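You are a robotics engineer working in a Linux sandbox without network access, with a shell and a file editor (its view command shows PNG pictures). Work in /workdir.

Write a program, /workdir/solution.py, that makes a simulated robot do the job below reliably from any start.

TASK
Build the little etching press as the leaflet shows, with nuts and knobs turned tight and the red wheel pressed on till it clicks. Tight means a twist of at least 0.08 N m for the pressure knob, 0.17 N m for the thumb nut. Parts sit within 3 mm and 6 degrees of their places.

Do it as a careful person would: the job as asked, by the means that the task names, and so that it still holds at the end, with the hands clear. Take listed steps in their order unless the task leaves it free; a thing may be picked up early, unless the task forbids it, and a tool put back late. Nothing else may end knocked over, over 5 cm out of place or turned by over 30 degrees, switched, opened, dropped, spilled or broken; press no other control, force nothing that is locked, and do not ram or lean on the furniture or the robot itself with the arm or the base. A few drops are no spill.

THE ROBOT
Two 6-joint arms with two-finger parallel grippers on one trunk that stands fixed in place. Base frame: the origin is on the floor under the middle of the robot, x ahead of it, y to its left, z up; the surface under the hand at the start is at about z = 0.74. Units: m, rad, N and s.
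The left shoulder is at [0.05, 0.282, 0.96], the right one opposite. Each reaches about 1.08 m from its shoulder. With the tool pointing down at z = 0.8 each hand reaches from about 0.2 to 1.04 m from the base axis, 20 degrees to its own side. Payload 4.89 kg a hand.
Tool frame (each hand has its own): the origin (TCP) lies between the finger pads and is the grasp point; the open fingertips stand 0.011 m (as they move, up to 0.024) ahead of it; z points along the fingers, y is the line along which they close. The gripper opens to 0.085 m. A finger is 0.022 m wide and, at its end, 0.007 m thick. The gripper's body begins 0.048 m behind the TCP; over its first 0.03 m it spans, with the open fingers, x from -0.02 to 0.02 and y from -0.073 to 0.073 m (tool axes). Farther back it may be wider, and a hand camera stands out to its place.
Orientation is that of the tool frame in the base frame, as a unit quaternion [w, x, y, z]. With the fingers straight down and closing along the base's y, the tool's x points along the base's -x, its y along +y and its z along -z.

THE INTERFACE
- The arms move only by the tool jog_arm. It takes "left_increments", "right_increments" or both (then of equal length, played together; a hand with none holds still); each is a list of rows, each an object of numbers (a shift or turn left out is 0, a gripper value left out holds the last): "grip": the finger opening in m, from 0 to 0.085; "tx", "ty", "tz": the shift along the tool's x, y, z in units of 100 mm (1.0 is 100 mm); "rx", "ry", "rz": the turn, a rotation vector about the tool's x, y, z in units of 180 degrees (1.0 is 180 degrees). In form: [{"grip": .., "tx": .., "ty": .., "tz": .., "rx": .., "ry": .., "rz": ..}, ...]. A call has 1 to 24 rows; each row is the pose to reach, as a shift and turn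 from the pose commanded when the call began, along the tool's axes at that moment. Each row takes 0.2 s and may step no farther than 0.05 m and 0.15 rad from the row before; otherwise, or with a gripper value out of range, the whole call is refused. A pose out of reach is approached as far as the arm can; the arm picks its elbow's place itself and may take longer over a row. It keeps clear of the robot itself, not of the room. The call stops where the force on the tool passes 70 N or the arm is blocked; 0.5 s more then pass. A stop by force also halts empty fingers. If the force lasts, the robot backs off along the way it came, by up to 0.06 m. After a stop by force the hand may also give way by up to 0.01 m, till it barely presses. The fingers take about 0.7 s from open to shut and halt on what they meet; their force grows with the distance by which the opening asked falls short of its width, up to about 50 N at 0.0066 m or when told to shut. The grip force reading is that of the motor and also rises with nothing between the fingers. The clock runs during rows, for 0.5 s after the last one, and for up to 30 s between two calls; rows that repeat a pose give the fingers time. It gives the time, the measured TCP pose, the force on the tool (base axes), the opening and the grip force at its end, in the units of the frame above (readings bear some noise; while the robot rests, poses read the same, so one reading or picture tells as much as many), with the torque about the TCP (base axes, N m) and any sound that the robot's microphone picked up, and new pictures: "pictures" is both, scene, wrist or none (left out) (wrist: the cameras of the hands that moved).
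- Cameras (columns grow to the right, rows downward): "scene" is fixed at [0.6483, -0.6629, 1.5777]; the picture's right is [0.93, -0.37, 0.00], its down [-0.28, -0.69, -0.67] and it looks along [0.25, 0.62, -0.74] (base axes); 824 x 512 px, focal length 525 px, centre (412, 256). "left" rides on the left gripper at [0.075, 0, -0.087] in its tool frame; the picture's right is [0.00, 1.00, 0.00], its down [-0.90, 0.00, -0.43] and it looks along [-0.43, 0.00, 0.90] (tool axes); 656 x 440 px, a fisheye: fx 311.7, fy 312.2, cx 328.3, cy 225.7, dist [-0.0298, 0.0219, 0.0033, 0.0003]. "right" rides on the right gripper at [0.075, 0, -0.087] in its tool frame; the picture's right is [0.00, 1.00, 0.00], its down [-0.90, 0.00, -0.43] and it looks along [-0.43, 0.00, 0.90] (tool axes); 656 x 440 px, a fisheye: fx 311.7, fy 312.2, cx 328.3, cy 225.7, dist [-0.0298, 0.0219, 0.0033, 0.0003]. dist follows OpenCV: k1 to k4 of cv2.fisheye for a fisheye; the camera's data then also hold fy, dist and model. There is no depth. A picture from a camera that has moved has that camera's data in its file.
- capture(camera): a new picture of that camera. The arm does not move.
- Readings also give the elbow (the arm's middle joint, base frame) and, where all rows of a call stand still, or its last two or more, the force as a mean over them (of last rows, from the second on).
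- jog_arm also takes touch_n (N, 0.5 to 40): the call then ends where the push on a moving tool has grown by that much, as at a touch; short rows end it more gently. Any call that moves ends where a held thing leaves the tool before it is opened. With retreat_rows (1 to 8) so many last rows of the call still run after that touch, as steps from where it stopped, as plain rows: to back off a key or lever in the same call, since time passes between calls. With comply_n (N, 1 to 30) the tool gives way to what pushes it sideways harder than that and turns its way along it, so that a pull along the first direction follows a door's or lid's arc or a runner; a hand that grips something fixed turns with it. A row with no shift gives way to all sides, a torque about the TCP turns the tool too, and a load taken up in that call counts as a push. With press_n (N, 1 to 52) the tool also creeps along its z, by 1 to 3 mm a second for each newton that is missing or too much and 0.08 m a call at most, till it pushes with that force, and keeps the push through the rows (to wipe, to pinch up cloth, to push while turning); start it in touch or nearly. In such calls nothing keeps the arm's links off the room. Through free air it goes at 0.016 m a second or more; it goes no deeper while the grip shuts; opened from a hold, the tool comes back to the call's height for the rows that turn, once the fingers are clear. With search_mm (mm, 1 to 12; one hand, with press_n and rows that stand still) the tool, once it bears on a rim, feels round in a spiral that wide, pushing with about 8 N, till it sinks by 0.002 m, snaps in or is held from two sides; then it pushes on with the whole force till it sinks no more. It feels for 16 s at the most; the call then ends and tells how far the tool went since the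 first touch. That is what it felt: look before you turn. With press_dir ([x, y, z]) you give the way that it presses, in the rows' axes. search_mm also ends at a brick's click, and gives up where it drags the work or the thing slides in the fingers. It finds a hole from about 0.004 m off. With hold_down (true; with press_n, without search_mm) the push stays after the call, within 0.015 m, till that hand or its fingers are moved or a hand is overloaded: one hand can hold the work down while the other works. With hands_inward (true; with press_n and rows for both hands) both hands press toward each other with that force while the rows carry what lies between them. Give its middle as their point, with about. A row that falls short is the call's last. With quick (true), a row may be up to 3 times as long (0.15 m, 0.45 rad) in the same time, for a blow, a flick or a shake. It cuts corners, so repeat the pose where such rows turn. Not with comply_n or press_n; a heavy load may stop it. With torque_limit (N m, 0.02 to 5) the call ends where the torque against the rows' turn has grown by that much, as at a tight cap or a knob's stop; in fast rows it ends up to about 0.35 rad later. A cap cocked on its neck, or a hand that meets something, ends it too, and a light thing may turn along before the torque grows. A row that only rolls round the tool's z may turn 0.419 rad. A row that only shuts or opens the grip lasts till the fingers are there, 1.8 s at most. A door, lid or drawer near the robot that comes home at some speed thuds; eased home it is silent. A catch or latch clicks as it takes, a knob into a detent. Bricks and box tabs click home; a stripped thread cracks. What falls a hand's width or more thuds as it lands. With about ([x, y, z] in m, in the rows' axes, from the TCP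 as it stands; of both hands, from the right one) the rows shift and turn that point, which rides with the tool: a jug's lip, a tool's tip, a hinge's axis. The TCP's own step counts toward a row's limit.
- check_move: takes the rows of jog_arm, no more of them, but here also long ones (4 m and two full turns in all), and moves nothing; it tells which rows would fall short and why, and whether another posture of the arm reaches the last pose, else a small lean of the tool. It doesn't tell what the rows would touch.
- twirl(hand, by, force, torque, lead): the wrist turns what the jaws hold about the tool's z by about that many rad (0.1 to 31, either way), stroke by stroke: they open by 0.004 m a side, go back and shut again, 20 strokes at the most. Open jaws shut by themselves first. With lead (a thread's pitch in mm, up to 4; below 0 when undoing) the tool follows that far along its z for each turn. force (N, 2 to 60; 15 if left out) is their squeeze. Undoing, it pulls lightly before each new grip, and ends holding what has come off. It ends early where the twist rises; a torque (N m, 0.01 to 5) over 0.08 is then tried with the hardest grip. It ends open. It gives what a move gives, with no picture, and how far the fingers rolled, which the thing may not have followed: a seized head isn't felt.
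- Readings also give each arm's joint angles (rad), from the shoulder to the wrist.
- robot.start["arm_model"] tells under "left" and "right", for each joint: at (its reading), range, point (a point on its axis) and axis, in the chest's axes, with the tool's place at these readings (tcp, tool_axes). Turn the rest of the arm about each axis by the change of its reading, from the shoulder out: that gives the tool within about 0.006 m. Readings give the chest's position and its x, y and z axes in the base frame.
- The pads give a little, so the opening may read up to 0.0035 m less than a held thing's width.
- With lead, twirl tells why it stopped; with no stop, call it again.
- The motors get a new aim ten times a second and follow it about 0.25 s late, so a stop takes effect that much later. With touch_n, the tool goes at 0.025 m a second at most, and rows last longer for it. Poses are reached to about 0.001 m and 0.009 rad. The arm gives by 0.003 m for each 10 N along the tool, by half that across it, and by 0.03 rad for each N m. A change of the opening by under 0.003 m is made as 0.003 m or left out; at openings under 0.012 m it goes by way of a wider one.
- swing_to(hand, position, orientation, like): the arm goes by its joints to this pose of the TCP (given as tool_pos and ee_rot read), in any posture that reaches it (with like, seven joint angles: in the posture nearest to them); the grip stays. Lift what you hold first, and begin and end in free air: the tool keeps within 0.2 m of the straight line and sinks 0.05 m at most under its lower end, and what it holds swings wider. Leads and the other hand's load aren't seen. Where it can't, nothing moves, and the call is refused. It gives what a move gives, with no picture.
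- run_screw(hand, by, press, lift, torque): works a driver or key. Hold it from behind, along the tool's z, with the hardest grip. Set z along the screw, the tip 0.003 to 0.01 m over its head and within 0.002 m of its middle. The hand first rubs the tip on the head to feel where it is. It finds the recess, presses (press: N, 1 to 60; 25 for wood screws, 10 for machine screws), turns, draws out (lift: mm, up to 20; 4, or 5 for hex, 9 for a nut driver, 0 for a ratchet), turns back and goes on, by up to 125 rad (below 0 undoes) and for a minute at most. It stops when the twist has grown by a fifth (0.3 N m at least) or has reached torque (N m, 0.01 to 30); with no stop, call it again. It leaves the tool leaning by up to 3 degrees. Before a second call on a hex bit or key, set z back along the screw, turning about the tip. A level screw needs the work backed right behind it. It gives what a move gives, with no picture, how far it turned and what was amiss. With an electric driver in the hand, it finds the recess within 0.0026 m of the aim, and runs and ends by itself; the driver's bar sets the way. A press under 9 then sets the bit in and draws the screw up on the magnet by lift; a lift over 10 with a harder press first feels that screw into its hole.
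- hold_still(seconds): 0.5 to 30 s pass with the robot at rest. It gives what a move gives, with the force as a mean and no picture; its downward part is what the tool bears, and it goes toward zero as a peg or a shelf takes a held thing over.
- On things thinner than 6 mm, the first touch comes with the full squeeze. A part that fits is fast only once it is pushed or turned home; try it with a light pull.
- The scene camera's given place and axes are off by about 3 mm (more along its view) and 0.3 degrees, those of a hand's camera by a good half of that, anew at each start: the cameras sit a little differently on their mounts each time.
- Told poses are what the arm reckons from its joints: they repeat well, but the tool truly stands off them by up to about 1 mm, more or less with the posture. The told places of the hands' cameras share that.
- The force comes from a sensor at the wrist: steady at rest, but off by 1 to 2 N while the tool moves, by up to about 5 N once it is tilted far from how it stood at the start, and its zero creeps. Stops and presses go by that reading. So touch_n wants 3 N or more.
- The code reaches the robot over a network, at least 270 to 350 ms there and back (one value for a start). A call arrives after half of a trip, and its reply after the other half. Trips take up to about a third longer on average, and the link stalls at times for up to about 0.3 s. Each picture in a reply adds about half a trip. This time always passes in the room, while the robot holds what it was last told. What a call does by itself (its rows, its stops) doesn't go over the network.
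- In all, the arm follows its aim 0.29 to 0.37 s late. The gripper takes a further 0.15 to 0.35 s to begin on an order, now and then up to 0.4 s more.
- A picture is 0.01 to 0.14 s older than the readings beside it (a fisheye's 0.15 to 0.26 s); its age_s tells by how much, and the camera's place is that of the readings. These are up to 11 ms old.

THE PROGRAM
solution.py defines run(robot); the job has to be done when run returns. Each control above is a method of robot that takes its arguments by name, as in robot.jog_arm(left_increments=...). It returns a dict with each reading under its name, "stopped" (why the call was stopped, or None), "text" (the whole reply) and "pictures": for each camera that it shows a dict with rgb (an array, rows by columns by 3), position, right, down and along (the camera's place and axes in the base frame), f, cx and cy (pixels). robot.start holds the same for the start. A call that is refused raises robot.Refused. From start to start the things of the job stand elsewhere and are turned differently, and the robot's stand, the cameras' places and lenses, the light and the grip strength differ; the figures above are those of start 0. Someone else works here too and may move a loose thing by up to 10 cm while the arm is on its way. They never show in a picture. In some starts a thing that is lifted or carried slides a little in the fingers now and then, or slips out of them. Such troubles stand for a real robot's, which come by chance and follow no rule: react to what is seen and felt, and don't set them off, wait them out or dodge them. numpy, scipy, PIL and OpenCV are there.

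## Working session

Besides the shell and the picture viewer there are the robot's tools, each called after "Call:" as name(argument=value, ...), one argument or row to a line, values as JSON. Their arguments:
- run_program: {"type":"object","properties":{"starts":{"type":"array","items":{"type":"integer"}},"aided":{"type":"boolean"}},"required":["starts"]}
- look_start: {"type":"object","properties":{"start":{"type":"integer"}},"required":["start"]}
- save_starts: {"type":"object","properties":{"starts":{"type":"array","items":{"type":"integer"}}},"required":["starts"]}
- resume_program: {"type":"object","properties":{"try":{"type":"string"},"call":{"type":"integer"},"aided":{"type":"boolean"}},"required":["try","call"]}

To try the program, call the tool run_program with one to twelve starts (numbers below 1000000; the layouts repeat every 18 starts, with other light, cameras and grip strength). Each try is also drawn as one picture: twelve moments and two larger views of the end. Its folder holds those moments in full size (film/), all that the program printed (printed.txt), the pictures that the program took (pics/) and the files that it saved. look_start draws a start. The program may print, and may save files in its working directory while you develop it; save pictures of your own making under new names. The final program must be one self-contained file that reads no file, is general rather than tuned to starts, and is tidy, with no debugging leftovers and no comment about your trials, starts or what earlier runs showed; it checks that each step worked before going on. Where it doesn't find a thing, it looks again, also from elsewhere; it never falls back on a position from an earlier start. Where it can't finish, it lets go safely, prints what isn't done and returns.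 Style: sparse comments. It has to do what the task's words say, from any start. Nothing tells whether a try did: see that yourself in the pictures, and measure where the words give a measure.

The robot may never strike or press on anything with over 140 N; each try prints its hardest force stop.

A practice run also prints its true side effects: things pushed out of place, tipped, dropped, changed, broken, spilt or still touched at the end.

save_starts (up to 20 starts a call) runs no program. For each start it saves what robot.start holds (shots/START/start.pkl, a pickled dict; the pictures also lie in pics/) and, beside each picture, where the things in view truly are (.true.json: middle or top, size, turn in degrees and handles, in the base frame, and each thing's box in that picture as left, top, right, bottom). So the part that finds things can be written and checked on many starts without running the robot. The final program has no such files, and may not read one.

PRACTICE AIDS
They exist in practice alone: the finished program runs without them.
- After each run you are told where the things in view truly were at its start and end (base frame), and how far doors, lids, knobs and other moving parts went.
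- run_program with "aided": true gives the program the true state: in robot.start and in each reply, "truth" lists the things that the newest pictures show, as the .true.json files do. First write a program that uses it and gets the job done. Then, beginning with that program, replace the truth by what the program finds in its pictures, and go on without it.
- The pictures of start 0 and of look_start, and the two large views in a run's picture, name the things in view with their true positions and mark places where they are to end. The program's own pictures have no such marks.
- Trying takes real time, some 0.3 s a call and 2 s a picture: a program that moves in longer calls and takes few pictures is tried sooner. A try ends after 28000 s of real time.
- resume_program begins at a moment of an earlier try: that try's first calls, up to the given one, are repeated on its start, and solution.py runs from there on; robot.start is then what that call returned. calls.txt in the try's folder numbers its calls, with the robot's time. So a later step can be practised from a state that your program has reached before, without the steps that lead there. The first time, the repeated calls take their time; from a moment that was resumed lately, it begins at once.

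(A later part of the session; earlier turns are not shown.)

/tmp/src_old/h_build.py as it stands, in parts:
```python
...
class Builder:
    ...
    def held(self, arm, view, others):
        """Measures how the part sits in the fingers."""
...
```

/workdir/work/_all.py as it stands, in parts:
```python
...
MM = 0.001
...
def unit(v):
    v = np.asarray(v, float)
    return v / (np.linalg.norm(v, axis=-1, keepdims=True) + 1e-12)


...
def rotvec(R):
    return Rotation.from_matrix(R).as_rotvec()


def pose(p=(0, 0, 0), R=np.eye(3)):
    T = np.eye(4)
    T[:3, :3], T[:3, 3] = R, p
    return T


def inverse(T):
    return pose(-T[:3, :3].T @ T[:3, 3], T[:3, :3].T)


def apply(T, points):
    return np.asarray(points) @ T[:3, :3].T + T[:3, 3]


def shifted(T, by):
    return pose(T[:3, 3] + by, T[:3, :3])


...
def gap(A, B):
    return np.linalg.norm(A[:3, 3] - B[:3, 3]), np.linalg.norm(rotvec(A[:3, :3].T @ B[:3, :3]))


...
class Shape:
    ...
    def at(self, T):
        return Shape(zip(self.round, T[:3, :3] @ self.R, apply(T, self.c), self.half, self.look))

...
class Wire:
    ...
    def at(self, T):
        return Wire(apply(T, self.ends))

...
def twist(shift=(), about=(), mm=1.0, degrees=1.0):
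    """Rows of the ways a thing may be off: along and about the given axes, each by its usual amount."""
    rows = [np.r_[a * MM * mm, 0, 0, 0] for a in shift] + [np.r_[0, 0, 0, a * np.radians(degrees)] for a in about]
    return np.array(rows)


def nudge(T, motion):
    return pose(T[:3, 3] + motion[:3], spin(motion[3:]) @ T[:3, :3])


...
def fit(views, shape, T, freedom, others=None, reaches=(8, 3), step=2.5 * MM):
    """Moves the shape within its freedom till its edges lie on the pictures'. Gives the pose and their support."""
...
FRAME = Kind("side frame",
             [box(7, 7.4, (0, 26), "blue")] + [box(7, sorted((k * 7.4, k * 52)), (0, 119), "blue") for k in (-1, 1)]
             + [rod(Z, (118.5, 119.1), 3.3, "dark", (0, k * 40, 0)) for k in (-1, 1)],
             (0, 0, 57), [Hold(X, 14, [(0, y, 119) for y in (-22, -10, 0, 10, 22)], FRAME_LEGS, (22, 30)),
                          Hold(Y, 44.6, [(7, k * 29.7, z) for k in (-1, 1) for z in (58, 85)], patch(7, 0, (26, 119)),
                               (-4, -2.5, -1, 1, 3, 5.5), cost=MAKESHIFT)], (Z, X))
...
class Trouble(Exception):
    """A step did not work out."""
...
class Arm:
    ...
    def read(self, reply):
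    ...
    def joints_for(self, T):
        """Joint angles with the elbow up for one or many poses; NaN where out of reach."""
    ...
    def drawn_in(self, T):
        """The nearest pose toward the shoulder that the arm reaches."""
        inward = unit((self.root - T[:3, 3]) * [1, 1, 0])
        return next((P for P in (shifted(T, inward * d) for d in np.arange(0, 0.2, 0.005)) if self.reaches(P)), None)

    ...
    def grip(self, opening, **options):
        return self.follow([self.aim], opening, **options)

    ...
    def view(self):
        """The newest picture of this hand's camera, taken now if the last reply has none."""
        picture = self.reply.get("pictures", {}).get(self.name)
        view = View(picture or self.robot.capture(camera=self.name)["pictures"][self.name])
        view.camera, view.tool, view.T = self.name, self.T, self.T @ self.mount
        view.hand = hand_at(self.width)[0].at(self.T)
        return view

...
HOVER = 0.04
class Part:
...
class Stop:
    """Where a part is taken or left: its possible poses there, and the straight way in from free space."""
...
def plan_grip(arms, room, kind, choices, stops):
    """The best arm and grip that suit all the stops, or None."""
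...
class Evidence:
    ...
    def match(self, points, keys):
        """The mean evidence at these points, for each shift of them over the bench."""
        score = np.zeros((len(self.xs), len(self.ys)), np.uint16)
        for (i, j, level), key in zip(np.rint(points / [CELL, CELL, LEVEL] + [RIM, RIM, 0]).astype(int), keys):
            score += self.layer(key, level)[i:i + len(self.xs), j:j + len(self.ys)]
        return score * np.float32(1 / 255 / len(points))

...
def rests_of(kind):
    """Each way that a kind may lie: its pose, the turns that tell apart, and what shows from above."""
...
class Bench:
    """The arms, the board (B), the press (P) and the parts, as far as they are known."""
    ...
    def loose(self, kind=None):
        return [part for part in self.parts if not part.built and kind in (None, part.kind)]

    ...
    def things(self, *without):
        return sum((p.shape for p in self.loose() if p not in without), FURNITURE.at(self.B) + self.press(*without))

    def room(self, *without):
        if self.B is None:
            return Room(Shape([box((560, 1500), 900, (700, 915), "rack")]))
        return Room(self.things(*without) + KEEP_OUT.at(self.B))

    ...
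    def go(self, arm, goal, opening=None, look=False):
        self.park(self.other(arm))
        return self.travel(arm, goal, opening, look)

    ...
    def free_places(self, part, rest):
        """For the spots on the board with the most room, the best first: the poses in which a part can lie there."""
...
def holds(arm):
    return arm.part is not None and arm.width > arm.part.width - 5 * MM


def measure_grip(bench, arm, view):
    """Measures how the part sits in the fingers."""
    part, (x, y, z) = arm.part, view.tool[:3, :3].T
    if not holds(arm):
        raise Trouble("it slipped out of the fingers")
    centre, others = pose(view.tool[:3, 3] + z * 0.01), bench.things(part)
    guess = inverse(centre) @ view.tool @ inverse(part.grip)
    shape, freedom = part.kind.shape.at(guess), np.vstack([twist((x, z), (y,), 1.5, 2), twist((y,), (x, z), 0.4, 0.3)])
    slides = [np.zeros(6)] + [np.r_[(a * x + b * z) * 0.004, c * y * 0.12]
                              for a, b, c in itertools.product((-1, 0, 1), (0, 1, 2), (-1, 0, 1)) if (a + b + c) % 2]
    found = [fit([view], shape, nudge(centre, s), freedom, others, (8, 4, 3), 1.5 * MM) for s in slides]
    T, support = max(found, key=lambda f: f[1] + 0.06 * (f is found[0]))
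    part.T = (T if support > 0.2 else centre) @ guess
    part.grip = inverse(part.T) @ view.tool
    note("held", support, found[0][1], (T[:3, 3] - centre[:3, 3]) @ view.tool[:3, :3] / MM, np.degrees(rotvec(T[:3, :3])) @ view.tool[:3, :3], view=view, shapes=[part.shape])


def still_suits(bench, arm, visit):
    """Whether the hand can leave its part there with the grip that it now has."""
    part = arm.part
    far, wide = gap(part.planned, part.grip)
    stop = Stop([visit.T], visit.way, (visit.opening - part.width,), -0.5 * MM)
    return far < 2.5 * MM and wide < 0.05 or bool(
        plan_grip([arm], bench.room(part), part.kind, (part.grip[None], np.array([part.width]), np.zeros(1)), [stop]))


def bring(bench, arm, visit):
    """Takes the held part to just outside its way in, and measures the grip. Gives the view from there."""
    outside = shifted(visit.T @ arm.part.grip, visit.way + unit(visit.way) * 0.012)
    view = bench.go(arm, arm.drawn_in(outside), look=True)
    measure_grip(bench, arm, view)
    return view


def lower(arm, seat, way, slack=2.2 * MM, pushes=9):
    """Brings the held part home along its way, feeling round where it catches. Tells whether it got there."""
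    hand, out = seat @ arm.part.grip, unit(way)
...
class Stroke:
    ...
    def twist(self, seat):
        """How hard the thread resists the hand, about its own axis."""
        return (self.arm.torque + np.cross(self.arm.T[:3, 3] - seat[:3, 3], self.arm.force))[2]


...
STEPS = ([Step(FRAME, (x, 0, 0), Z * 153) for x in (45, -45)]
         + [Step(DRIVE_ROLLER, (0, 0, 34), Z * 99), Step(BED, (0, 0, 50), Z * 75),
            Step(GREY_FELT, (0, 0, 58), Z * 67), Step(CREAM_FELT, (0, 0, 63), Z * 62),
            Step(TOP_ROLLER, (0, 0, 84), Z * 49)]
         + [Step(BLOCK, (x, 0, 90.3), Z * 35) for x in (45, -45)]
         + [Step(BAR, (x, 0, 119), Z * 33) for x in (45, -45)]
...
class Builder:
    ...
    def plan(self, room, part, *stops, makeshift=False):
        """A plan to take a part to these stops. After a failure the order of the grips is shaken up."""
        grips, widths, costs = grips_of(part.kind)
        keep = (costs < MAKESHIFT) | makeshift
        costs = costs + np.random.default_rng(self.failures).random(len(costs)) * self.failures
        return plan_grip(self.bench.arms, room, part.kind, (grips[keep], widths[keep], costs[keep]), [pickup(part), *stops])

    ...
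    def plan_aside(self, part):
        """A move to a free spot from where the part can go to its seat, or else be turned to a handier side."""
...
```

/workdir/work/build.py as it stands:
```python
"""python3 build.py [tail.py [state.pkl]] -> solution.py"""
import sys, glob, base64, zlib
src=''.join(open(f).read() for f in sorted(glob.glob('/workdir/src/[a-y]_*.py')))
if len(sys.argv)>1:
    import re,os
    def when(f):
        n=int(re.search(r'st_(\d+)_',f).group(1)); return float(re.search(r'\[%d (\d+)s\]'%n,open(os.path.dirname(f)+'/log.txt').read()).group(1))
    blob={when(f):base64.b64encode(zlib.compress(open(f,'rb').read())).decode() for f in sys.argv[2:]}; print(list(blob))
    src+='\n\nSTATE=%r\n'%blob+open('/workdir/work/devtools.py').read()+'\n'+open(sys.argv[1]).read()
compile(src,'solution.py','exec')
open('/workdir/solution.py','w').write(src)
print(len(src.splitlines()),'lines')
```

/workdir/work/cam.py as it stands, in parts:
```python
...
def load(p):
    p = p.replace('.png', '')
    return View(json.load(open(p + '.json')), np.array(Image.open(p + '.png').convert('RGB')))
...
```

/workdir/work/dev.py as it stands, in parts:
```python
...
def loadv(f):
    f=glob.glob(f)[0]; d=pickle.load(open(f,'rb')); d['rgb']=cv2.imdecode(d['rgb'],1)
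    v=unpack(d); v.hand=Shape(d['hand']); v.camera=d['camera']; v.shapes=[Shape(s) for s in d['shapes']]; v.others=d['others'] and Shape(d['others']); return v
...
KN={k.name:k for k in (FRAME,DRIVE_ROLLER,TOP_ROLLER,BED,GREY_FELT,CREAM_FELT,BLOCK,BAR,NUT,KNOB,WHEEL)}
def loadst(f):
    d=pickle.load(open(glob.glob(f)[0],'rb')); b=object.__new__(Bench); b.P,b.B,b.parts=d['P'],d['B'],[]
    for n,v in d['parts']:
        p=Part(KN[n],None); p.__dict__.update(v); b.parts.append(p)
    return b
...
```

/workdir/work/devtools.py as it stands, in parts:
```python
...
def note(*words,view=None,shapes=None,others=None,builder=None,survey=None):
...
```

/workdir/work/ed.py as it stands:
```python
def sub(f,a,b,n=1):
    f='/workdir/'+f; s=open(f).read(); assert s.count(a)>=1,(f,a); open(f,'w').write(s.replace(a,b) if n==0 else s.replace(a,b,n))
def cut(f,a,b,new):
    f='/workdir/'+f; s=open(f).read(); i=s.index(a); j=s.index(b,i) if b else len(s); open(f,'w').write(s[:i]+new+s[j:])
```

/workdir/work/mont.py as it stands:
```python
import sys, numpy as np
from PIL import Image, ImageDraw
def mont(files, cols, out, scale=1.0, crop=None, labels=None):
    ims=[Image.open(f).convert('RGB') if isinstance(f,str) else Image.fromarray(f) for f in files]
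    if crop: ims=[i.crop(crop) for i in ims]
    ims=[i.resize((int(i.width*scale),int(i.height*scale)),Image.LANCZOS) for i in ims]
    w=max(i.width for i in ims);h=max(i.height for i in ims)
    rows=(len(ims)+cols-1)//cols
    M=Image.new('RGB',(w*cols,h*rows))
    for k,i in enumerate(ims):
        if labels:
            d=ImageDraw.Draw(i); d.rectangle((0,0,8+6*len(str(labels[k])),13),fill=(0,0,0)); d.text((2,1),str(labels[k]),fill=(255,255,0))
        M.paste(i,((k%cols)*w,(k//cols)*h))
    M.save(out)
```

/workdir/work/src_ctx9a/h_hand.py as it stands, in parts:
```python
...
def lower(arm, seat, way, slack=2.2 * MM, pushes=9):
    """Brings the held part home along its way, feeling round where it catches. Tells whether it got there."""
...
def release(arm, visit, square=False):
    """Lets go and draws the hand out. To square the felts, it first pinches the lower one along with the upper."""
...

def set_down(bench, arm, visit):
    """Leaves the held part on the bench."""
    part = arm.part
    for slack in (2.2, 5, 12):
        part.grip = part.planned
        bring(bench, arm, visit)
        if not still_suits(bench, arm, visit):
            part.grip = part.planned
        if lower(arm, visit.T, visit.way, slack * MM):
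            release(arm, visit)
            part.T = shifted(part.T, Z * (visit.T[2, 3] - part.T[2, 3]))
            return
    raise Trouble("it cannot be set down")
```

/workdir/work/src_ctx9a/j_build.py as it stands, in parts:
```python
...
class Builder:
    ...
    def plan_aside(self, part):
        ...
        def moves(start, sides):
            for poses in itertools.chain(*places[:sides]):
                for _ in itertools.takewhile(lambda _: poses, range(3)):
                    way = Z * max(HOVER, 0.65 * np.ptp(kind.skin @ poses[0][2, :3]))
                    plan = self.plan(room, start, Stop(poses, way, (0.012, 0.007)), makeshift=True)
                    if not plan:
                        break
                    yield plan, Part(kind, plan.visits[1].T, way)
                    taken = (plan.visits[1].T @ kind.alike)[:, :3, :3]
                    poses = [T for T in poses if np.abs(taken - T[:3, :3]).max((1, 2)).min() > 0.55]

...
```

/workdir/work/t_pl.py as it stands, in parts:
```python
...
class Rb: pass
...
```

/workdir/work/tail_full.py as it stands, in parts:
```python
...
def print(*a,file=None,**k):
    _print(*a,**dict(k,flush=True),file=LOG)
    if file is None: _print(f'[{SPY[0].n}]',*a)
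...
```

```bash
cd /workdir/work; export OMP_NUM_THREADS=1 OPENBLAS_NUM_THREADS=1; cat > t_ws.py <<'E'
from dev import *
v=loadv('/workdir/runs/037_start119/v_039*held*'); d=pickle.load(open('/workdir/runs/037_start119/st_059_trouble.pkl','rb')); b=loadst('/workdir/runs/037_start119/st_059_trouble.pkl')
part=b.parts[d['arms'][0]['part']]; others=b.things(part); x,y,z=v.tool[:3,:3].T
centre=pose(v.tool[:3,3]+z*0.01); guess=inverse(centre)@v.tool@inverse(part.planned)
shape, freedom = part.kind.shape.at(guess), np.vstack([twist((x, z), (y,), 1.5, 2), twist((y,), (x, z), 0.4, 0.3)])
out=[]; t=time.time()
for dz in np.arange(0,25,3):
  for a in (-0.24,-0.12,0,0.12,0.24):
    T,s=fit([v],shape,nudge(centre,np.r_[-Z*dz*MM,a*y]),freedom,others,(8,4,3),1.5*MM); out.append((s,dz,a,(T[:3,3]-centre[:3,3])@v.tool[:3,:3]/MM,np.degrees(rotvec(T[:3,:3]))@y))
print(time.time()-t)
for o in sorted(out,key=lambda o:-o[0])[:14]: print(*[np.round(k,2) for k in o])
E
python3 t_ws.py; grep -n 'held\|hover\|closed\|stock\|trouble\|found.*\(felt\|bar\)\|aside\|plan \|seat\|inspect\|squared' ../runs/037_start110/log.txt | sed -n 24,80p | cut -c1-170
```

```text
2.8190548419952393
0.45 24 0.24 [ 7.8  -0.07 22.57] 17.57
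0.45 12 0.24 [ 2.15 -0.16 10.78] 16.5
0.45 9 0.24 [ 2.38 -0.14 10.37] 16.42
0.42 3 0.24 [-0.43 -0.12  3.45] 15.44
0.42 0 0.24 [-1.7   0.01  0.85] 15.75
0.42 6 0.24 [ 0.57 -0.14  6.17] 15.59
0.41 21 0.24 [ 5.53 -0.29 17.77] 16.61
0.41 15 0.24 [ 4.6  -0.12 14.73] 16.32
0.4 15 0.12 [ 6.18 -0.06 14.3 ] 13.66
0.39 18 0.24 [ 5.8  -0.08 14.87] 14.21
0.37 9 0.12 [4.96 0.06 8.2 ] 11.47
0.37 12 0.12 [4.63 0.04 8.76] 11.54
0.37 18 0.12 [ 7.31  0.08 14.35] 11.46
0.36 24 0 [ 7.16 -0.15 24.04] 1.47
51:[65 228s] held 0.71 0.71 [-0.7  -0.07  1.47] [-0.01 -0.79 -0.3 ]
56:[71 243s] inspect 0.63 [ 0.65 -0.49  0.  ] 0.01
59:[72 243s] plan grey felt 3.31 left [8, 8] [ 0.   72.59 23.42] [68, 66]
60:[73 248s] hover grey felt 0.50 [-0.22 -0.32  0.  ] 0.08
61:[76 254s] closed 51.90 52.00 [0.63 0.36 0.09] [ 0.3 -0.4  1.1]
62:[79 268s] held 0.63 0.63 [-0.56  0.04  0.31] [-0.01  0.23 -0.25]
66:[84 278s] inspect 0.69 [0.28 0.49 0.  ] 0.05
68:[84 278s] plan cream felt 3.31 left [8, 8] [  0.   -72.59  23.42] [68, 66]
69:[86 287s] hover cream felt 0.74 [-0.1 -0.8  0. ] 0.00
70:[89 293s] closed 51.90 52.00 [ 0.21 -0.54 -0.56] [0.2 0.3 0.7]
71:cream felt: the left arm was stopped in row 10 (left hand): the held thing left the tool; the commanded pose is now the measured one
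72:[91 298s] trouble
74:[111 356s] found cream felt 0.30 0.34 [-28.39 169.28  33.86] 24.08
75:[111 356s] stock 13 13 ['cream felt', 'bearing block']
77:[111 356s] plan cream felt 4.29 left [17, 8] [  0.   -72.76  24.6 ] [68, 66]
78:[113 396s] hover cream felt 0.35 [ 0.87 -0.24  0.  ] 2.06
79:[116 402s] closed 42.50 52.00 [-0.37  0.33  0.07] [-0.1  0.2  1.2]
81:[118 405s] trouble
82:[138 462s] stock 13 13 []
84:[138 462s] plan cream felt 4.14 left [17, 8] [ 0.   72.59 23.42] [68, 66]
85:[140 481s] hover cream felt 0.40 [1.32 0.25 0.  ] 1.65
86:[143 486s] closed 42.50 52.00 [-0.25  0.26  0.29] [-0.9  1.   1.4]
88:[145 490s] trouble
89:[165 547s] stock 13 13 []
91:[165 547s] plan cream felt 4.20 left [12, 15] [ 0.   77.81 22.96] [68, 66]
92:[167 567s] hover cream felt 0.71 [-0.9   0.22  0.  ] 0.07
93:[170 573s] closed 51.90 52.00 [-0.67  0.03  0.23] [-0.8  0.4  1.1]
94:[173 588s] held 0.72 0.72 [-0.77 -0.11 -0.1 ] [0.   0.08 0.56]
97:[178 598s] squared 51.90 [-0.6  0.8  0.6]
99:[181 602s] inspect 0.73 [-0.    0.52  0.  ] 0.18
101:[181 602s] plan top roller 1.17 right [15, 15] [ 4.81  0.   17.94] [48, 39]
102:[184 617s] hover top roller 0.36 [ 0.49 -0.32  0.  ] 0.19
103:[187 623s] closed 32.00 32.00 [ 0.8   0.21 -0.09] [ 1.   1.5 -0.2]
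104:[189 631s] held 0.51 0.51 [-0.48 -0.06  0.35] [-0.06  0.59 -0.22]
108:[194 641s] inspect 0.44 [ 0.    0.   -0.23] 0.00
110:[194 641s] plan bearing block 1.78 left [22, 22] [ 0.    9.48 36.46] [37, 28]
111:[197 656s] hover bearing block 0.61 [-1.09 -0.12  0.  ] 0.39
112:[200 662s] closed 21.10 21.00 [-0.19  0.37 -0.08] [-0.5  0.2  0.8]
113:[202 669s] held 0.44 0.44 [-0.78 -0.08  0.32] [-0.03 -0.55  0.03]
117:[207 679s] inspect 0.46 [ 0.    0.   -0.52] 0.00
119:[207 679s] plan bearing block 1.10 right [8, 8] [ 0.    3.24 36.07] [37, 28]
120:[210 692s] hover bearing block 0.61 [ 0.33 -0.38  0.  ] 0.14
121:[213 698s] closed 21.10 21.00 [ 0.21 -0.33 -0.34] [ 0.2  0.8 -0.1]
122:[215 705s] held 0.57 0.57 [-0.33  0.05  0.17] [ 0.03 -0.15 -0.05]
126:[220 714s] inspect 0.33 [0.   0.   0.92] 0.00
128:[220 714s] plan bridge bar 2.26 left [22, 22] [ 0.    9.52 29.56] [34, 25]
129:[224 737s] hover bridge bar 0.57 [-0.11 -0.54  0.  ] 0.01
130:[227 743s] closed 17.90 18.00 [-0.16  0.   -0.01] [-0.5 -0.3  0. ]
131:[229 750s] held 0.58 0.58 [-1.11 -0.07  2.07] [ 0.04 -0.33  0.09]
135:[234 758s] inspect 0.51 [0.   0.   0.23] 0.00
137:[234 758s] plan bridge bar 1.44 right [8, 8] [ 0.    9.48 30.32] [34, 25]
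138:[236 769s] hover bridge bar 0.70 [0.31 0.15 0.  ] 0.09
139:[239 775s] closed 17.90 18.00 [-0.2   0.28  0.13] [0.2 0.3 0.2]
140:bridge bar: the right arm was stopped in row 3 (right hand): the held thing left the tool; the commanded pose is now the measured one
141:[240 777s] trouble
142:[260 833s] found bridge bar 0.45 0.59 [ -66.39 -366.84   -6.15] 0.00
143:[260 833s] stock 8 8 ['bridge bar']
```

```bash
cd /workdir/work; export OMP_NUM_THREADS=1 OPENBLAS_NUM_THREADS=1; python3 - <<'E'
s=open('t_ws.py').read()
s=s.replace("for dz in np.arange(0,25,3):\n  for a in (-0.24,-0.12,0,0.12,0.24):","for dz,dx in itertools.product(np.arange(0,41,5),(-15,-8,0,8,15)):\n  for a in (-0.24,-0.12,0,0.12,0.24,0.36):").replace("-Z*dz*MM,a*y","(z*dz+x*dx)*MM,a*y").replace("(s,dz,a,","(s,dz,dx,a,")
s+="print(part.planned, v.tool[:3,:3])\n"
open('t_ws.py','w').write(s)
E
python3 t_ws.py; grep -n '' ../runs/037_start119/calls.txt | sed -n 33,42p; cat ../runs/037_start119/printed.txt | head -5
```

```text
17.38266897201538
0.67 30 15 0.24 [14.42  0.36 27.68] 14.42
0.67 35 8 0.24 [12.13  0.35 29.17] 15.14
0.67 25 15 0.24 [14.72  0.36 27.15] 14.44
0.67 35 8 0.12 [12.07  0.34 29.3 ] 15.04
0.66 30 8 0.24 [11.61  0.33 27.79] 16.46
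0.64 40 8 0.24 [11.65  0.34 30.04] 15.0
0.63 35 8 0 [13.28  0.37 29.69] 13.77
0.62 30 15 0.36 [13.58  0.34 29.43] 18.15
0.62 25 8 0.36 [10.75  0.33 27.21] 17.49
0.62 35 15 0.36 [13.12  0.33 30.3 ] 18.1
0.62 35 8 0.36 [12.65  0.34 30.9 ] 17.97
0.61 35 15 0.24 [14.13  0.38 30.29] 15.48
0.61 30 15 0.12 [15.53  0.41 28.76] 12.78
0.6 40 15 0.24 [14.01  0.4  30.98] 15.4
[[ 0.    1.    0.    0.  ]
 [ 0.97  0.   -0.26  0.02]
 [-0.26  0.   -0.97  0.11]
 [ 0.    0.    0.    1.  ]] [[ 0.    1.    0.01]
 [ 0.97 -0.   -0.26]
 [-0.26  0.01 -0.97]]
33:33 129.8 s jog_arm
34:34 131.6 s jog_arm
35:35 133.1 s jog_arm
36:36 135.7 s jog_arm
37:37 137.6 s jog_arm
38:38 139.2 s jog_arm
39:39 144.1 s jog_arm
40:40 146.8 s jog_arm
41:41 148.5 s jog_arm
42:42 166.3 s jog_arm
[59] side frame: it has slid too far in the fingers
[110] side frame: no hand can get at it
[130] side frame: no hand can get at it
[150] side frame: no hand can get at it
[170] side frame: no hand can get at it
```

```bash
cd /workdir/work; export OMP_NUM_THREADS=1 OPENBLAS_NUM_THREADS=1; cat t_drop.py; cat > t_119.py <<'E'
from t_pl import *
def world(f,start):
    d=pickle.load(open(glob.glob(f)[0],'rb'))
    rb=Rb(); rb.start=pickle.load(open(f'/workdir/shots/{start%18}/start.pkl','rb')); b=Bench(rb); s=loadst(f); b.P,b.B,b.parts=s.P,s.B,s.parts
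    for a,v in zip(b.arms,d['arms']):
        a.root,a.aim,a.T,a.opening=v['root'],v['aim'],v['aim'],v['opening']; a.q=a.joints_for(a.T)
        a.part=None if v['part'] is None else b.parts[v['part']]
    B=Builder(b); B.todo=STEPS[len(STEPS)-d['todo']:]; return b,B
if __name__=='__main__':
    b,B=world('/workdir/runs/037_start119/st_110_step_1.pkl',119)
    p=b.loose(FRAME)[0]; print(p.T,p.side_up)
    t=time.time(); print('pick only',B.plan(b.room(p),p,makeshift=True),time.time()-t)
    for rest in rests_of(FRAME): print([ (len(x),apply(inverse(b.B),x[0][:3,3])*1e3 if x else None) for x in b.free_places(p,rest[0])])
    t=time.time(); plan=B.plan_aside(p); print(plan,time.time()-t)
E
python3 t_119.py
```

```text
"""t_drop.py kind side n [seed]: random dropped poses -> can choose() get the part to its seat?"""
from t_pl import *
name,side,n=sys.argv[1],int(sys.argv[2]),int(sys.argv[3]); rng=np.random.default_rng(int(sys.argv[4]) if len(sys.argv)>4 else 0)
kind=next(k for k in ALL if name in k.name)
print(kind.name,'grips',len(grips_of(kind)[0]),'makeshift',(grips_of(kind)[2]>=MAKESHIFT).sum())
for t in range(n):
    i=rng.choice([21,22,23,25,26,27,28,11,30,31,32,34,35,0,1,2,5]); b=setup(i); B=Builder(b)
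    k=rng.choice([k for k,s in enumerate(STEPS) if s.kind is kind])
    for st in STEPS[:k]:
        p=b.loose(st.kind)[0]; p.T=b.P@st.home; p.built=True
    B.todo=STEPS[k:]; part=b.loose(kind)[0]
    for p in b.loose(kind)[1:]: b.parts.remove(p)
    others=Shape(s for s in b.things(part).solids if s[4] not in ('table','wood'))
    while True:
        xy=np.array([rng.uniform(-0.2,0.11),rng.uniform(-0.35,0.35),BOARD_TOP]); yaw=rng.uniform(0,360)
        part.T=b.B@pose(xy,turn(Z,yaw))@rests_of(kind)[side][0]
        if others.distance(apply(part.T,kind.skin)).min()>0.004: break
    t0=time.time(); LOG.clear()
    try: p,plan=B.choose(B.todo[0]); fake_pick(b,p,plan); fake_down(b,plan.arm,plan.visits[1]); res='ok'
    except Trouble as e: res='FAIL'
    print(res,i,k,np.round(xy[:2]*1e3),round(yaw),f'{time.time()-t0:.0f}s',*[f'| {w[1][-5:]} {w[2]:.0f} {w[3][0]} {np.round(w[4])}' if w[0] in('aside','plan') else w for w in LOG if w[0]!='route'],flush=True)
[[ 0.23 -0.96  0.16  0.99]
 [ 0.03 -0.15 -0.99  0.4 ]
 [ 0.97  0.24 -0.    0.76]
 [ 0.    0.    0.    1.  ]] 1
pick only None 1.1975812911987305
[(12, array([-160.,   30.,  -12.])), (12, array([-160.,   90.,  -12.])), (8, array([-160.,  -40.,  -12.])), (12, array([-120.,  140.,  -12.]))]
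[(0, None), (0, None), (0, None), (0, None)]
None 0.9396939277648926
```

```bash
cd /workdir/work; export OMP_NUM_THREADS=1 OPENBLAS_NUM_THREADS=1; for r in 110 111 112 113 114 115 116 117 118; do f=../runs/037_start$r/log.txt; echo "$r stock: $(grep -c stock $f) searched: $(grep -c searched $f) aside: $(grep -c aside $f) squared: $(grep -c squared $f) held: $(grep -c 'held [0-9]' $f) rival: $(grep -c rival $f) lost: $(grep -c 'press lost' $f) letgo: $(grep 'let go' $f | awk '{printf "%s ", $5}') push: $(grep pushed $f | tail -1 | awk '{print $4, $NF}')"; grep 'stock' $f | grep -v '\[\]' | cut -c1-120 | tail -n +2; done; (python3 t_drop.py frame 1 14 1 > /tmp/a.txt & python3 t_drop.py frame 1 14 2 > /tmp/b.txt; wait); cat /tmp/a.txt /tmp/b.txt | cut -c1-170
```

```text
110 stock: 5 searched: 0 aside: 0 squared: 1 held: 18 rival: 4 lost: 0 letgo: 0.29 0.30 0.37 0.30 0.43 0.58  push: 28 snap
[111 356s] stock 13 13 ['cream felt', 'bearing block']
[260 833s] stock 8 8 ['bridge bar']
111 stock: 3 searched: 2 aside: 2 squared: 0 held: 20 rival: 2 lost: 0 letgo: 0.25 0.31 0.30 0.27 0.51 0.28  push: 34 snap
[193 608s] stock 10 10 ['bearing block']
112 stock: 1 searched: 1 aside: 0 squared: 0 held: 18 rival: 1 lost: 0 letgo: 0.28 0.39 0.28 0.32 0.30 0.45  push: 34 snap
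113 stock: 1 searched: 2 aside: 0 squared: 0 held: 18 rival: 3 lost: 0 letgo: 0.39 0.30 0.26 0.37 0.51 0.19  push: 22 snap
114 stock: 1 searched: 1 aside: 1 squared: 0 held: 19 rival: 1 lost: 0 letgo: 0.30 0.29 0.28 0.29 0.45 0.33  push: 34 snap
115 stock: 6 searched: 3 aside: 1 squared: 0 held: 19 rival: 4 lost: 0 letgo: 0.31 0.34 0.33 0.27 0.34 0.57  push: 34 snap
[46 158s] stock 18 18 ['side frame', 'thumb nut', 'pressure knob']
[173 574s] stock 10 10 ['bearing block', 'thumb nut']
[240 802s] stock 7 7 ['thumb nut']
[509 1609s] stock 4 4 ['thumb nut']
116 stock: 2 searched: 2 aside: 3 squared: 0 held: 21 rival: 4 lost: 0 letgo: 0.32 0.30 0.28 0.28 0.31 0.44  push: 22 snap
117 stock: 2 searched: 2 aside: 2 squared: 0 held: 21 rival: 2 lost: 0 letgo: 0.30 0.29 0.27 0.28 0.39 0.36  push: 34 snap
118 stock: 1 searched: 3 aside: 0 squared: 0 held: 18 rival: 4 lost: 0 letgo: 0.34 0.26 0.30 0.33 0.54 0.41  push: 28 snap
Still running in the background as job /tmp/bash_jobs.1000/ae85e6b45ae7 (pid 1032).
```

```bash
cat /tmp/a.txt /tmp/b.txt | cut -c1-170
```

```text
side frame grips 524 makeshift 176
ok 1 0 [-144.   73.] 41 3s | frame 25 l [15. 75.] | frame 3 r [30 30]
ok 22 0 [-135.   44.] 277 4s | frame 25 l [15. 75.] | frame 3 l [30 30]
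ok 34 0 [-184.   15.] 93 5s | frame 24 r [15. 75.] | frame 3 r [30 30]
ok 28 0 [-127. -186.] 90 3s | frame 24 r [15. 75.] | frame 4 r [38 38]
ok 22 0 [-127.   26.] 81 4s | frame 24 l [15. 75.] | frame 3 l [30 30]
ok 21 1 [-165.  129.] 357 2s | frame 25 l [15. 75.] | frame 1 l [0 0]
ok 35 1 [-139. -211.] 184 3s | frame 25 r [30. 60.] | frame 1 r [8 8]
ok 28 0 [ -67. -327.] 176 3s | frame 25 r [30. 60.] | frame 4 r [38 38]
ok 34 0 [-199.  -30.] 175 6s | frame 25 l [30. 60.] | frame 3 r [30 30]
ok 22 0 [-194.   64.] 200 4s | frame 24 r [15. 75.] | frame 3 l [30 30]
ok 11 1 [-183.  112.] 47 2s | frame 25 l [15. 75.] | frame 1 r [0 0]
ok 35 0 [-197.  121.] 45 5s | frame 24 r [15. 75.] | frame 4 l [38 38]
ok 31 0 [-177.  115.] 247 3s | frame 24 l [15. 75.] | frame 3 l [22 22]
ok 23 1 [-143.   76.] 127 5s | frame 24 l [15. 75.] | frame 1 r [0 0]
```

```bash
kill -- -$(cat /tmp/bash_jobs.1000/ae85e6b45ae7/pid) 2>/dev/null; pkill -f t_drop.py; cd /workdir/work; export OMP_NUM_THREADS=1 OPENBLAS_NUM_THREADS=1; python3 - <<'E'
from ed import *
cut('src/h_hand.py','def measure_grip(','def bring(','''def seen_in_hand(view, part, others):
    """The pose of a held part. Where it doesn't show plainly near its last grip, it may have slid a long way."""
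    x, y, z = view.tool[:3, :3].T
    centre = pose(view.tool[:3, 3] + z * 0.01)
    guess = inverse(centre) @ view.tool @ inverse(part.grip)
    shape, freedom = part.kind.shape.at(guess), np.vstack([twist((x, z), (y,), 1.5, 2), twist((y,), (x, z), 0.4, 0.3)])
    down, reach = unit(y * y[2] - Z), min(0.3 * part.kind.size, 0.036)
    near = [np.r_[(a * x + b * z) * 0.004, c * y * 0.12]
            for a, b, c in itertools.product((-1, 0, 1), (0, 1, 2), (-1, 0, 1)) if (a + b + c) % 2]
    far = [np.r_[a * np.cross(y, down) + b * down, c * y * 0.12]
           for a, b, c in itertools.product((-0.007, 0, 0.007), np.arange(0, reach, 0.005), range(-4, 5))]
    best, mark = centre, 0.2
    for slides, lead in (([np.zeros(6)], 0), (near, 0.06), (far, 0.15)):
        if slides is not far or mark < 0.48:
            fits = [fit([view], shape, nudge(centre, slide), freedom, others, (8, 4, 3), 1.5 * MM) for slide in slides]
            T, support = max(fits, key=lambda f: f[1])
            if support > mark + lead:
                best, mark = T, support
    note("held", mark, support, (best[:3, 3] - centre[:3, 3]) @ view.tool[:3, :3] / MM, np.degrees(rotvec(best[:3, :3])) @ view.tool[:3, :3], view=view, shapes=[part.kind.shape.at(best @ guess)])
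    return best @ guess


def visit_with(bench, arm, stop):
    """How the hand can leave its part at a stop with the grip that it now has, or None."""
    part = arm.part
    plan = plan_grip([arm], bench.room(part), part.kind, (part.grip[None], np.array([part.width]), np.zeros(1)), [stop])
    return plan and plan.visits[0]


def still_suits(bench, arm, visit):
    far, wide = gap(arm.part.planned, arm.part.grip)
    stop = Stop([visit.T], visit.way, (visit.opening - arm.part.width,), -0.5 * MM)
    return far < 2.5 * MM and wide < 0.05 or visit_with(bench, arm, stop) is not None


''')
sub('src/h_hand.py','''    view = bench.go(arm, arm.drawn_in(outside), look=True)
    measure_grip(bench, arm, view)
    return view
''','''    view = bench.go(arm, arm.drawn_in(outside), look=True)
    if not holds(arm):
        raise Trouble("it slipped out of the fingers")
    part.T = seen_in_hand(view, part, bench.things(part))
    part.grip = inverse(part.T) @ view.tool
    return view
''')
sub('src/h_hand.py','''    outside = shifted(visit.T @ arm.part.grip, visit.way + unit(visit.way) * 0.012)
''','''    part = arm.part
    outside = shifted(visit.T @ part.grip, visit.way + unit(visit.way) * 0.012)
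''')
E
cat > t_fp.py <<'E'
from dev import *
import _all,re
OUT=[]; _all.note=lambda *w,**k: OUT.append(w)
for d in sorted(glob.glob('/workdir/runs/03[067]_start*'))[int(sys.argv[1])::2]:
    kind=None; sup={}
    for l in open(d+'/log.txt'):
        m=re.match(r'\[(\d+) \d+s\] hover (\D+) \d',l)
        if m: kind=m.group(2)
        m=re.match(r'\[(\d+) \d+s\] held (\S+)',l)
        if m and float(m.group(2))<0.5:
            v=loadv(f'{d}/v_{int(m.group(1)):03d}_*held.pkl'); K=KN[kind]; s=v.shapes[0]
            R=s.R[0]@K.shape.R[0].T; T=pose(s.c[0]-R@K.shape.c[0],R); p=Part(K,T); p.grip=inverse(T)@v.tool
            t=time.time(); OUT.clear(); T2=seen_in_hand(v,p,None); w=OUT[-1]
            print('!!' if np.linalg.norm(w[3])>2 or abs(w[4][1])>4 else '  ',d[-12:],m.group(1),kind,m.group(2),round(w[1],2),round(w[2],2),w[3],w[4][1].round(1),f'{time.time()-t:.0f}s',flush=True)
E
(timeout 550 python3 t_fp.py 0 > /tmp/a.txt & timeout 550 python3 t_fp.py 1 > /tmp/b.txt; wait); cat /tmp/a.txt /tmp/b.txt | wc -l; grep -h '!!' /tmp/a.txt /tmp/b.txt; cat /tmp/a.txt /tmp/b.txt | awk '{d=$7-$6; if ($1!="!!" && d>0.06) print}' | head -40
```

```text
59
!! 036_start103 135 top roller 0.28 0.43 0.46 [-5.75 -0.   -1.15] 7.5 6s
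!! 037_start119 39 side frame 0.37 0.71 0.71 [12.84  0.49 23.94] 2.6 11s
!! 037_start119 60 side frame 0.12 0.57 0.57 [8.55 0.1  2.36] 40.4 11s
   /030_start46 288 bearing block 0.46 0.45 0.52 [-0.24  0.02  0.13] 0.5 2s
```

```bash
cd /workdir/work; export OMP_NUM_THREADS=1 OPENBLAS_NUM_THREADS=1; python3 - <<'E'
from ed import *
cut('src/h_hand.py','def set_down(',None,'''def lay_by(kind, poses):
    return Stop(poses, Z * max(HOVER, 0.65 * np.ptp(kind.skin @ poses[0][2, :3])), (0.012, 0.007))


def suited(bench, arm, visit):
    """This visit or, if the part has slid too far for it, one to any free spot. Failing that, the grip counts as planned."""
    part = arm.part
    if still_suits(bench, arm, visit):
        return visit
    for poses in filter(None, (poses for rest in rests_of(part.kind) for poses in bench.free_places(part, rest[0]))):
        other = visit_with(bench, arm, lay_by(part.kind, poses))
        if other:
            return other
    part.grip = part.planned
    return visit


def set_down(bench, arm, visit):
    """Leaves the held part on the bench."""
    part = arm.part
    for slack in (2.2, 5, 12):
        first = suited(bench, arm, visit)
        bring(bench, arm, first)
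        visit = suited(bench, arm, first)
        if visit is not first:
            bring(bench, arm, visit)
        if lower(arm, visit.T, visit.way, slack * MM):
            release(arm, visit)
            part.T = shifted(part.T, Z * (visit.T[2, 3] - part.T[2, 3]))
            return
    raise Trouble("it cannot be set down")
''')
sub('src/j_build.py','''                    way = Z * max(HOVER, 0.65 * np.ptp(kind.skin @ poses[0][2, :3]))
                    plan = self.plan(room, start, Stop(poses, way, (0.012, 0.007)), makeshift=True)
                    if not plan:
                        break
                    yield plan, Part(kind, plan.visits[1].T, way)
''','''                    stop = lay_by(kind, poses)
                    plan = self.plan(room, start, stop, makeshift=True)
                    if not plan:
                        break
                    yield plan, Part(kind, plan.visits[1].T, stop.way)
''')
sub('src/j_build.py','''            if not still_suits(bench, arm, visit):
                raise Trouble("it has slid''','''            if gap(part.planned, part.grip)[0] > 0.012 or not still_suits(bench, arm, visit):
                raise Trouble("it has slid''')
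E
cat tail_one.py tail_part.py; ls ../runs/037_start119/st_*; grep -n 'SPY\|STATE' devtools.py | head -5
```

```text
_run=run
_print=print
def print(*a,file=None,**k):
    _print(*a,**dict(k,flush=True),file=LOG)
    if file is None: _print(f'[{SPY[0].n}]',*a)
def run(robot):
    import traceback
    SPY[0]=Spy(robot)
    if STATE and robot.start['time_s']>1:
        B=restore(robot); globals()['Builder']=lambda bench: B; globals()['Bench']=lambda robot: None
    try: _run(SPY[0])
    except Exception: print('CRASH',traceback.format_exc()[-900:])
    print('cpu',round(time.process_time()),'time',SPY[0].t)

_install=Builder.install
def install(self,step):
    _install(self,step)
    self.todo=self.todo[:1]
Builder.install=install
_run=run
_print=print
def print(*a,file=None,**k):
    _print(*a,**dict(k,flush=True),file=LOG)
    if file is None: _print(f'[{SPY[0].n}]',*a)
def run(robot):
    import traceback
    SPY[0]=Spy(robot)
    if STATE and robot.start['time_s']>1:
        B=restore(robot); globals()['Builder']=lambda bench: B; globals()['Bench']=lambda robot: None
    try: _run(SPY[0])
    except Exception: print('CRASH',traceback.format_exc()[-900:])
    print('cpu',round(time.process_time()),'time',SPY[0].t)

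_install=Builder.install
def install(self,step):
    if step.pitch: self.todo=self.todo[:1]; return
    _install(self,step)
Builder.install=install
../runs/037_start119/st_020_step_0.pkl
../runs/037_start119/st_032_step_1.pkl
../runs/037_start119/st_059_trouble.pkl
../runs/037_start119/st_110_step_1.pkl
../runs/037_start119/st_110_trouble.pkl
../runs/037_start119/st_130_step_1.pkl
../runs/037_start119/st_130_trouble.pkl
../runs/037_start119/st_150_step_1.pkl
../runs/037_start119/st_150_trouble.pkl
../runs/037_start119/st_170_step_1.pkl
../runs/037_start119/st_170_trouble.pkl
../runs/037_start119/st_190_step_1.pkl
../runs/037_start119/st_190_trouble.pkl
../runs/037_start119/st_230_step_1.pkl
../runs/037_start119/st_230_trouble.pkl
../runs/037_start119/st_250_step_1.pkl
../runs/037_start119/st_250_trouble.pkl
24:SPY=[None]; COUNT=[0]; LOG=open('log.txt','w')
26:    n=SPY[0].n if SPY[0] else 0
28:    print(f'[{n} {SPY[0].t if SPY[0] else 0:.0f}s]',*[f'{w:.2f}' if isinstance(w,(float,np.floating)) else w for w in words],flush=True,file=LOG)
41:           arms=[dict(aim=a.aim,mount=a.mount,root=a.root,limits=a.limits,opening=a.opening,clicked=a.clicked,part=None if a.part is None else b.parts.index(a.part)) for a in b.arms],n=SPY[0].n)
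42:    pickle.dump(d,open(f'st_{SPY[0].n:03d}_{name}.pkl','wb'))
```

```bash
cd /workdir/work; cat tail_one.py > tail_t.py; cat >> tail_t.py <<'E'
_restore=restore
def restore(robot):
    B=_restore(robot); a=B.bench.arms[0]
    if robot.start['time_s']<200: a.part.grip=a.part.planned; a.aim=a.T
    return B
E
python3 build.py tail_t.py ../runs/037_start119/st_059_trouble.pkl
```

```text
[250.0]
2050 lines
```

Call:
resume_program(
  try="037_start119",
  call=39,
)

```text
start 119: the program ran to its end; ended at 1445 s after 292 calls; force stops 0; side effects: none; picture: runs/038_start119/film.png
truly, at the start (base frame, m): drive roller middle [0.906, -0.211, 0.765], turned -90.0 degrees; top roller middle [0.915, -0.281, 0.765], turned -90.0 degrees; press bed middle [0.867, 0.23, 0.761], turned -90.0 degrees; grey press felt middle [0.778, 0.23, 0.759], turned -90.0 degrees; cream press felt middle [0.693, 0.23, 0.759], turned -90.0 degrees; side frame middle [0.95, 0.295, 0.809], turned -90.0 degrees; bearing block middle [0.613, -0.055, 0.751], turned -61.0 degrees; bridge bar middle [0.803, -0.23, 0.755], turned -90.0 degrees; side frame middle [0.95, 0.16, 0.809], turned -90.0 degrees; bearing block middle [0.641, -0.29, 0.76], turned 45.0 degrees; bridge bar middle [0.803, -0.368, 0.755], turned -90.0 degrees; thumb nut middle [0.644, -0.141, 0.755], turned 47.0 degrees; thumb nut middle [0.647, -0.35, 0.755], turned -34.0 degrees; thumb nut middle [0.754, -0.065, 0.755], turned -78.0 degrees; thumb nut middle [0.705, -0.264, 0.755], turned -9.0 degrees; pressure knob middle [0.747, -0.121, 0.759], turned -72.0 degrees
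truly, at the end (base frame, m): drive roller middle [0.906, -0.211, 0.765], turned -90.0 degrees; top roller middle [0.915, -0.281, 0.765], turned -90.0 degrees; press bed middle [0.868, 0.232, 0.761], turned -90.0 degrees; grey press felt middle [0.778, 0.23, 0.759], turned -90.0 degrees; cream press felt middle [0.693, 0.23, 0.759], turned -90.0 degrees; side frame middle [0.876, 0.199, 0.817], turned -12.0 degrees; bearing block middle [0.613, -0.055, 0.751], turned -61.0 degrees; bridge bar middle [0.803, -0.23, 0.755], turned -90.0 degrees; side frame middle [0.89, -0.04, 0.821], turned -90.0 degrees; bearing block middle [0.641, -0.29, 0.76], turned 45.0 degrees; bridge bar middle [0.803, -0.368, 0.755], turned -90.0 degrees; thumb nut middle [0.644, -0.141, 0.755], turned 47.0 degrees; thumb nut middle [0.647, -0.35, 0.755], turned -34.0 degrees; thumb nut middle [0.754, -0.065, 0.755], turned -78.0 degrees; thumb nut middle [0.705, -0.264, 0.755], turned -10.0 degrees; pressure knob middle [0.747, -0.121, 0.759], turned -72.0 degrees
[60] side frame: the left arm was stopped in row 8 (left hand): the held thing left the tool; the commanded pose is now the measured one
[102] side frame: it is not where it was
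[162] side frame: it is not to be seen
[224] side frame: it is not where it was
[247] side frame: it is not where it was
[268] side frame: it is not where it was
[328] side frame: it is not to be seen
[350] side frame: it is not where it was
[351] Not done: side frame, drive roller, press bed, grey felt, cream felt, top roller, bearing block, bearing block, bridge bar, bridge bar, thumb nut, thumb nut, thumb nut, thumb nut, pressure knob, pressure knob, red wheel
[351] cpu 781 time 1444.7
```

Call:
resume_program(
  try="037_start119",
  call=59,
)

```text
start 119: the program ran to its end; ended at 418 s after 48 calls; force stops 0; side effects: none; picture: runs/039_start119/film.png
truly, at the start (base frame, m): drive roller middle [0.906, -0.211, 0.765], turned -90.0 degrees; top roller middle [0.915, -0.281, 0.765], turned -90.0 degrees; press bed middle [0.867, 0.23, 0.761], turned -90.0 degrees; grey press felt middle [0.778, 0.23, 0.759], turned -90.0 degrees; cream press felt middle [0.693, 0.23, 0.759], turned -90.0 degrees; side frame middle [0.95, 0.295, 0.809], turned -90.0 degrees; bearing block middle [0.613, -0.055, 0.751], turned -61.0 degrees; bridge bar middle [0.803, -0.23, 0.755], turned -90.0 degrees; side frame middle [0.95, 0.16, 0.809], turned -90.0 degrees; bearing block middle [0.641, -0.29, 0.76], turned 45.0 degrees; bridge bar middle [0.803, -0.368, 0.755], turned -90.0 degrees; thumb nut middle [0.644, -0.141, 0.755], turned 47.0 degrees; thumb nut middle [0.647, -0.35, 0.755], turned -34.0 degrees; thumb nut middle [0.754, -0.065, 0.755], turned -78.0 degrees; thumb nut middle [0.705, -0.264, 0.755], turned -9.0 degrees; pressure knob middle [0.747, -0.121, 0.759], turned -72.0 degrees
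truly, at the end (base frame, m): drive roller middle [0.906, -0.211, 0.765], turned -90.0 degrees; top roller middle [0.915, -0.281, 0.765], turned -90.0 degrees; press bed middle [0.867, 0.23, 0.761], turned -90.0 degrees; grey press felt middle [0.778, 0.23, 0.759], turned -90.0 degrees; cream press felt middle [0.693, 0.23, 0.759], turned -90.0 degrees; side frame middle [0.8, -0.04, 0.821], turned 90.0 degrees; bearing block middle [0.613, -0.055, 0.751], turned -61.0 degrees; bridge bar middle [0.803, -0.23, 0.755], turned -90.0 degrees; side frame middle [0.89, -0.04, 0.821], turned -90.0 degrees; bearing block middle [0.641, -0.29, 0.76], turned 45.0 degrees; bridge bar middle [0.803, -0.368, 0.755], turned -90.0 degrees; thumb nut middle [0.644, -0.141, 0.755], turned 47.0 degrees; thumb nut middle [0.647, -0.35, 0.755], turned -34.0 degrees; thumb nut middle [0.693, 0.089, 0.755], turned -63.0 degrees; thumb nut middle [0.705, -0.264, 0.755], turned -10.0 degrees; pressure knob middle [0.747, -0.121, 0.759], turned -72.0 degrees
[107] The press is built.
[107] cpu 34 time 418.1
```

```bash
cd /workdir; for r in runs/038* runs/039*; do echo $r; cut -c1-170 $r/log.txt; done
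```

```text
runs/038_start119
side frame: the left arm was stopped in row 8 (left hand): the held thing left the tool; the commanded pose is now the measured one
[60 147s] trouble
[80 205s] found bearing block 0.35 0.40 [-230.51  -15.57  -10.57] 90.00
[80 205s] stock 16 17 ['side frame', 'bearing block']
[100 294s] found bearing block 0.45 0.54 [-232.24  -15.84  -10.38] 90.00
[100 294s] found side frame 0.25 0.27 [ 77.92 234.     5.04] 91.19
[100 294s] stock 17 17 ['side frame', 'bearing block']
[100 294s] step 1
[100 294s] aside side frame 25.26 left [np.float64(17.288020768442784), np.float64(74.99991051749957)] [-160.   30.  -12.] 0.00
[102 335s] hover side frame 0.08 [5.28 0.18 0.  ] 0.66
side frame: it is not where it was
[102 335s] trouble
[122 394s] stock 16 17 ['side frame']
[142 483s] stock 16 17 ['side frame']
[162 572s] stock 16 17 ['side frame']
[162 572s] step 1
side frame: it is not to be seen
[162 572s] trouble
[182 660s] stock 16 17 ['side frame']
[202 749s] found bearing block 0.35 0.40 [-230.49  -15.85  -10.56] 90.00
[202 749s] stock 16 17 ['side frame', 'bearing block']
[222 837s] found bearing block 0.45 0.56 [-232.22  -15.73  -10.45] 90.00
[222 837s] found side frame 0.25 0.26 [ 77.23 234.47   6.  ] 90.69
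[222 837s] stock 17 17 ['side frame', 'bearing block']
[222 837s] step 1
[222 837s] aside side frame 25.12 left [np.float64(16.797063687589468), np.float64(74.99991051749957)] [-160.   30.  -12.] 0.00
[224 878s] hover side frame 0.09 [ 3.66 -0.14  0.  ] 0.38
side frame: it is not where it was
[224 878s] trouble
[244 937s] found side frame 0.27 0.27 [-52.21  49.36  58.96] 1.40
[244 937s] stock 17 17 ['side frame']
[244 937s] step 1
[244 937s] plan side frame 2.18 left [9, 8] [  0.    21.23 113.54] [30, 21]
[247 979s] hover side frame 0.23 [ 2.3  -0.16  0.  ] 2.01
side frame: it is not where it was
[247 979s] trouble
[267 1038s] found side frame 0.25 0.25 [-54.05 -49.64  59.54] 2.34
[267 1038s] stock 17 17 ['side frame']
[267 1038s] step 1
[267 1038s] plan side frame 1.65 right [2, 0] [  0.   -22.   121.49] [30, 21]
[268 1072s] hover side frame 0.21 [ 1.1  -0.89  0.  ] 2.66
side frame: it is not where it was
[268 1072s] trouble
[288 1132s] stock 16 17 ['side frame']
[308 1220s] stock 16 17 ['side frame']
[328 1309s] stock 15 17 ['side frame', 'bearing block']
[328 1309s] step 1
side frame: it is not to be seen
[328 1309s] trouble
[348 1398s] found bearing block 0.45 0.55 [-232.17  -15.66  -10.37] 90.00
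[348 1398s] found side frame 0.25 0.25 [ 76.89 234.48   5.73] 90.64
[348 1398s] stock 17 17 ['side frame', 'bearing block']
[348 1398s] step 1
[348 1398s] aside side frame 25.36 left [np.float64(16.62015680220435), np.float64(74.99991051749957)] [-160.   30.  -12.] 0.00
[350 1439s] hover side frame 0.08 [ 3.23 -0.41  0.  ] 0.06
side frame: it is not where it was
[350 1439s] trouble
Not done: side frame, drive roller, press bed, grey felt, cream felt, top roller, bearing block, bearing block, bridge bar, bridge bar, thumb nut, thumb nut, thumb nut, t
cpu 781 time 1444.7
runs/039_start119
[60 255s] held 0.70 0.72 [ 0.15  0.02 -0.28] [0.   0.54 0.  ]
[62 261s] lowered None [-0.56  0.08 -3.63] [-0.3  3.3 -1. ] [ 0.19  0.23 -0.12]
[84 323s] stock 17 17 []
[84 323s] aside thumb nut 1.94 right [np.float64(0.0001620618913188485), np.float64(0.0001620618913188485)] [-150.   130.   -11.9] 0.00
[85 352s] hover thumb nut 0.55 [-0.26 -0.04  0.  ] 0.00
[88 358s] closed 24.80 24.40 [0.41 0.02 0.02] [ 0.4 -1.   0.6]
[90 364s] held 0.61 0.62 [-0.97 -0.01  1.2 ] [-0.01  0.59  0.  ]
[92 368s] lowered  the force on the tool changed by as muc [ 0.16  0.33 -1.72] [ 0.5 -0.3  0.5] [0.05 0.07 0.02]
[94 372s] step 1
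[94 372s] plan side frame 1.42 right [0, 0] [  0.     0.   113.49] [30, 21]
[95 378s] hover side frame 0.69 [-0.81  0.06  0.  ] 0.14
[98 386s] closed 14.00 14.00 [ 0.09 -0.35  0.46] [ 1.  -0.1 -0.3]
[101 398s] held 0.67 0.67 [ 0.08 -0.2  -0.33] [-0.05  0.03  0.03]
[101 398s] press 0.57 [ 0.15  0.28 -0.47] [ 0.06  0.01 -0.04] [ 0.46 -0.49  0.  ]
[103 407s] lowered None [ 0.31 -0.4   0.77] [-1.  -1.2  6.2] [0.06 0.19 0.02]
[106 412s] press 0.58 [-0.23  0.11 -0.01] [0.02 0.06 0.  ] [ 0.51 -0.3   0.  ]
[106 412s] inspect 0.44 [ 0.    0.   -0.85] 0.00
The press is built.
cpu 34 time 418.1
```

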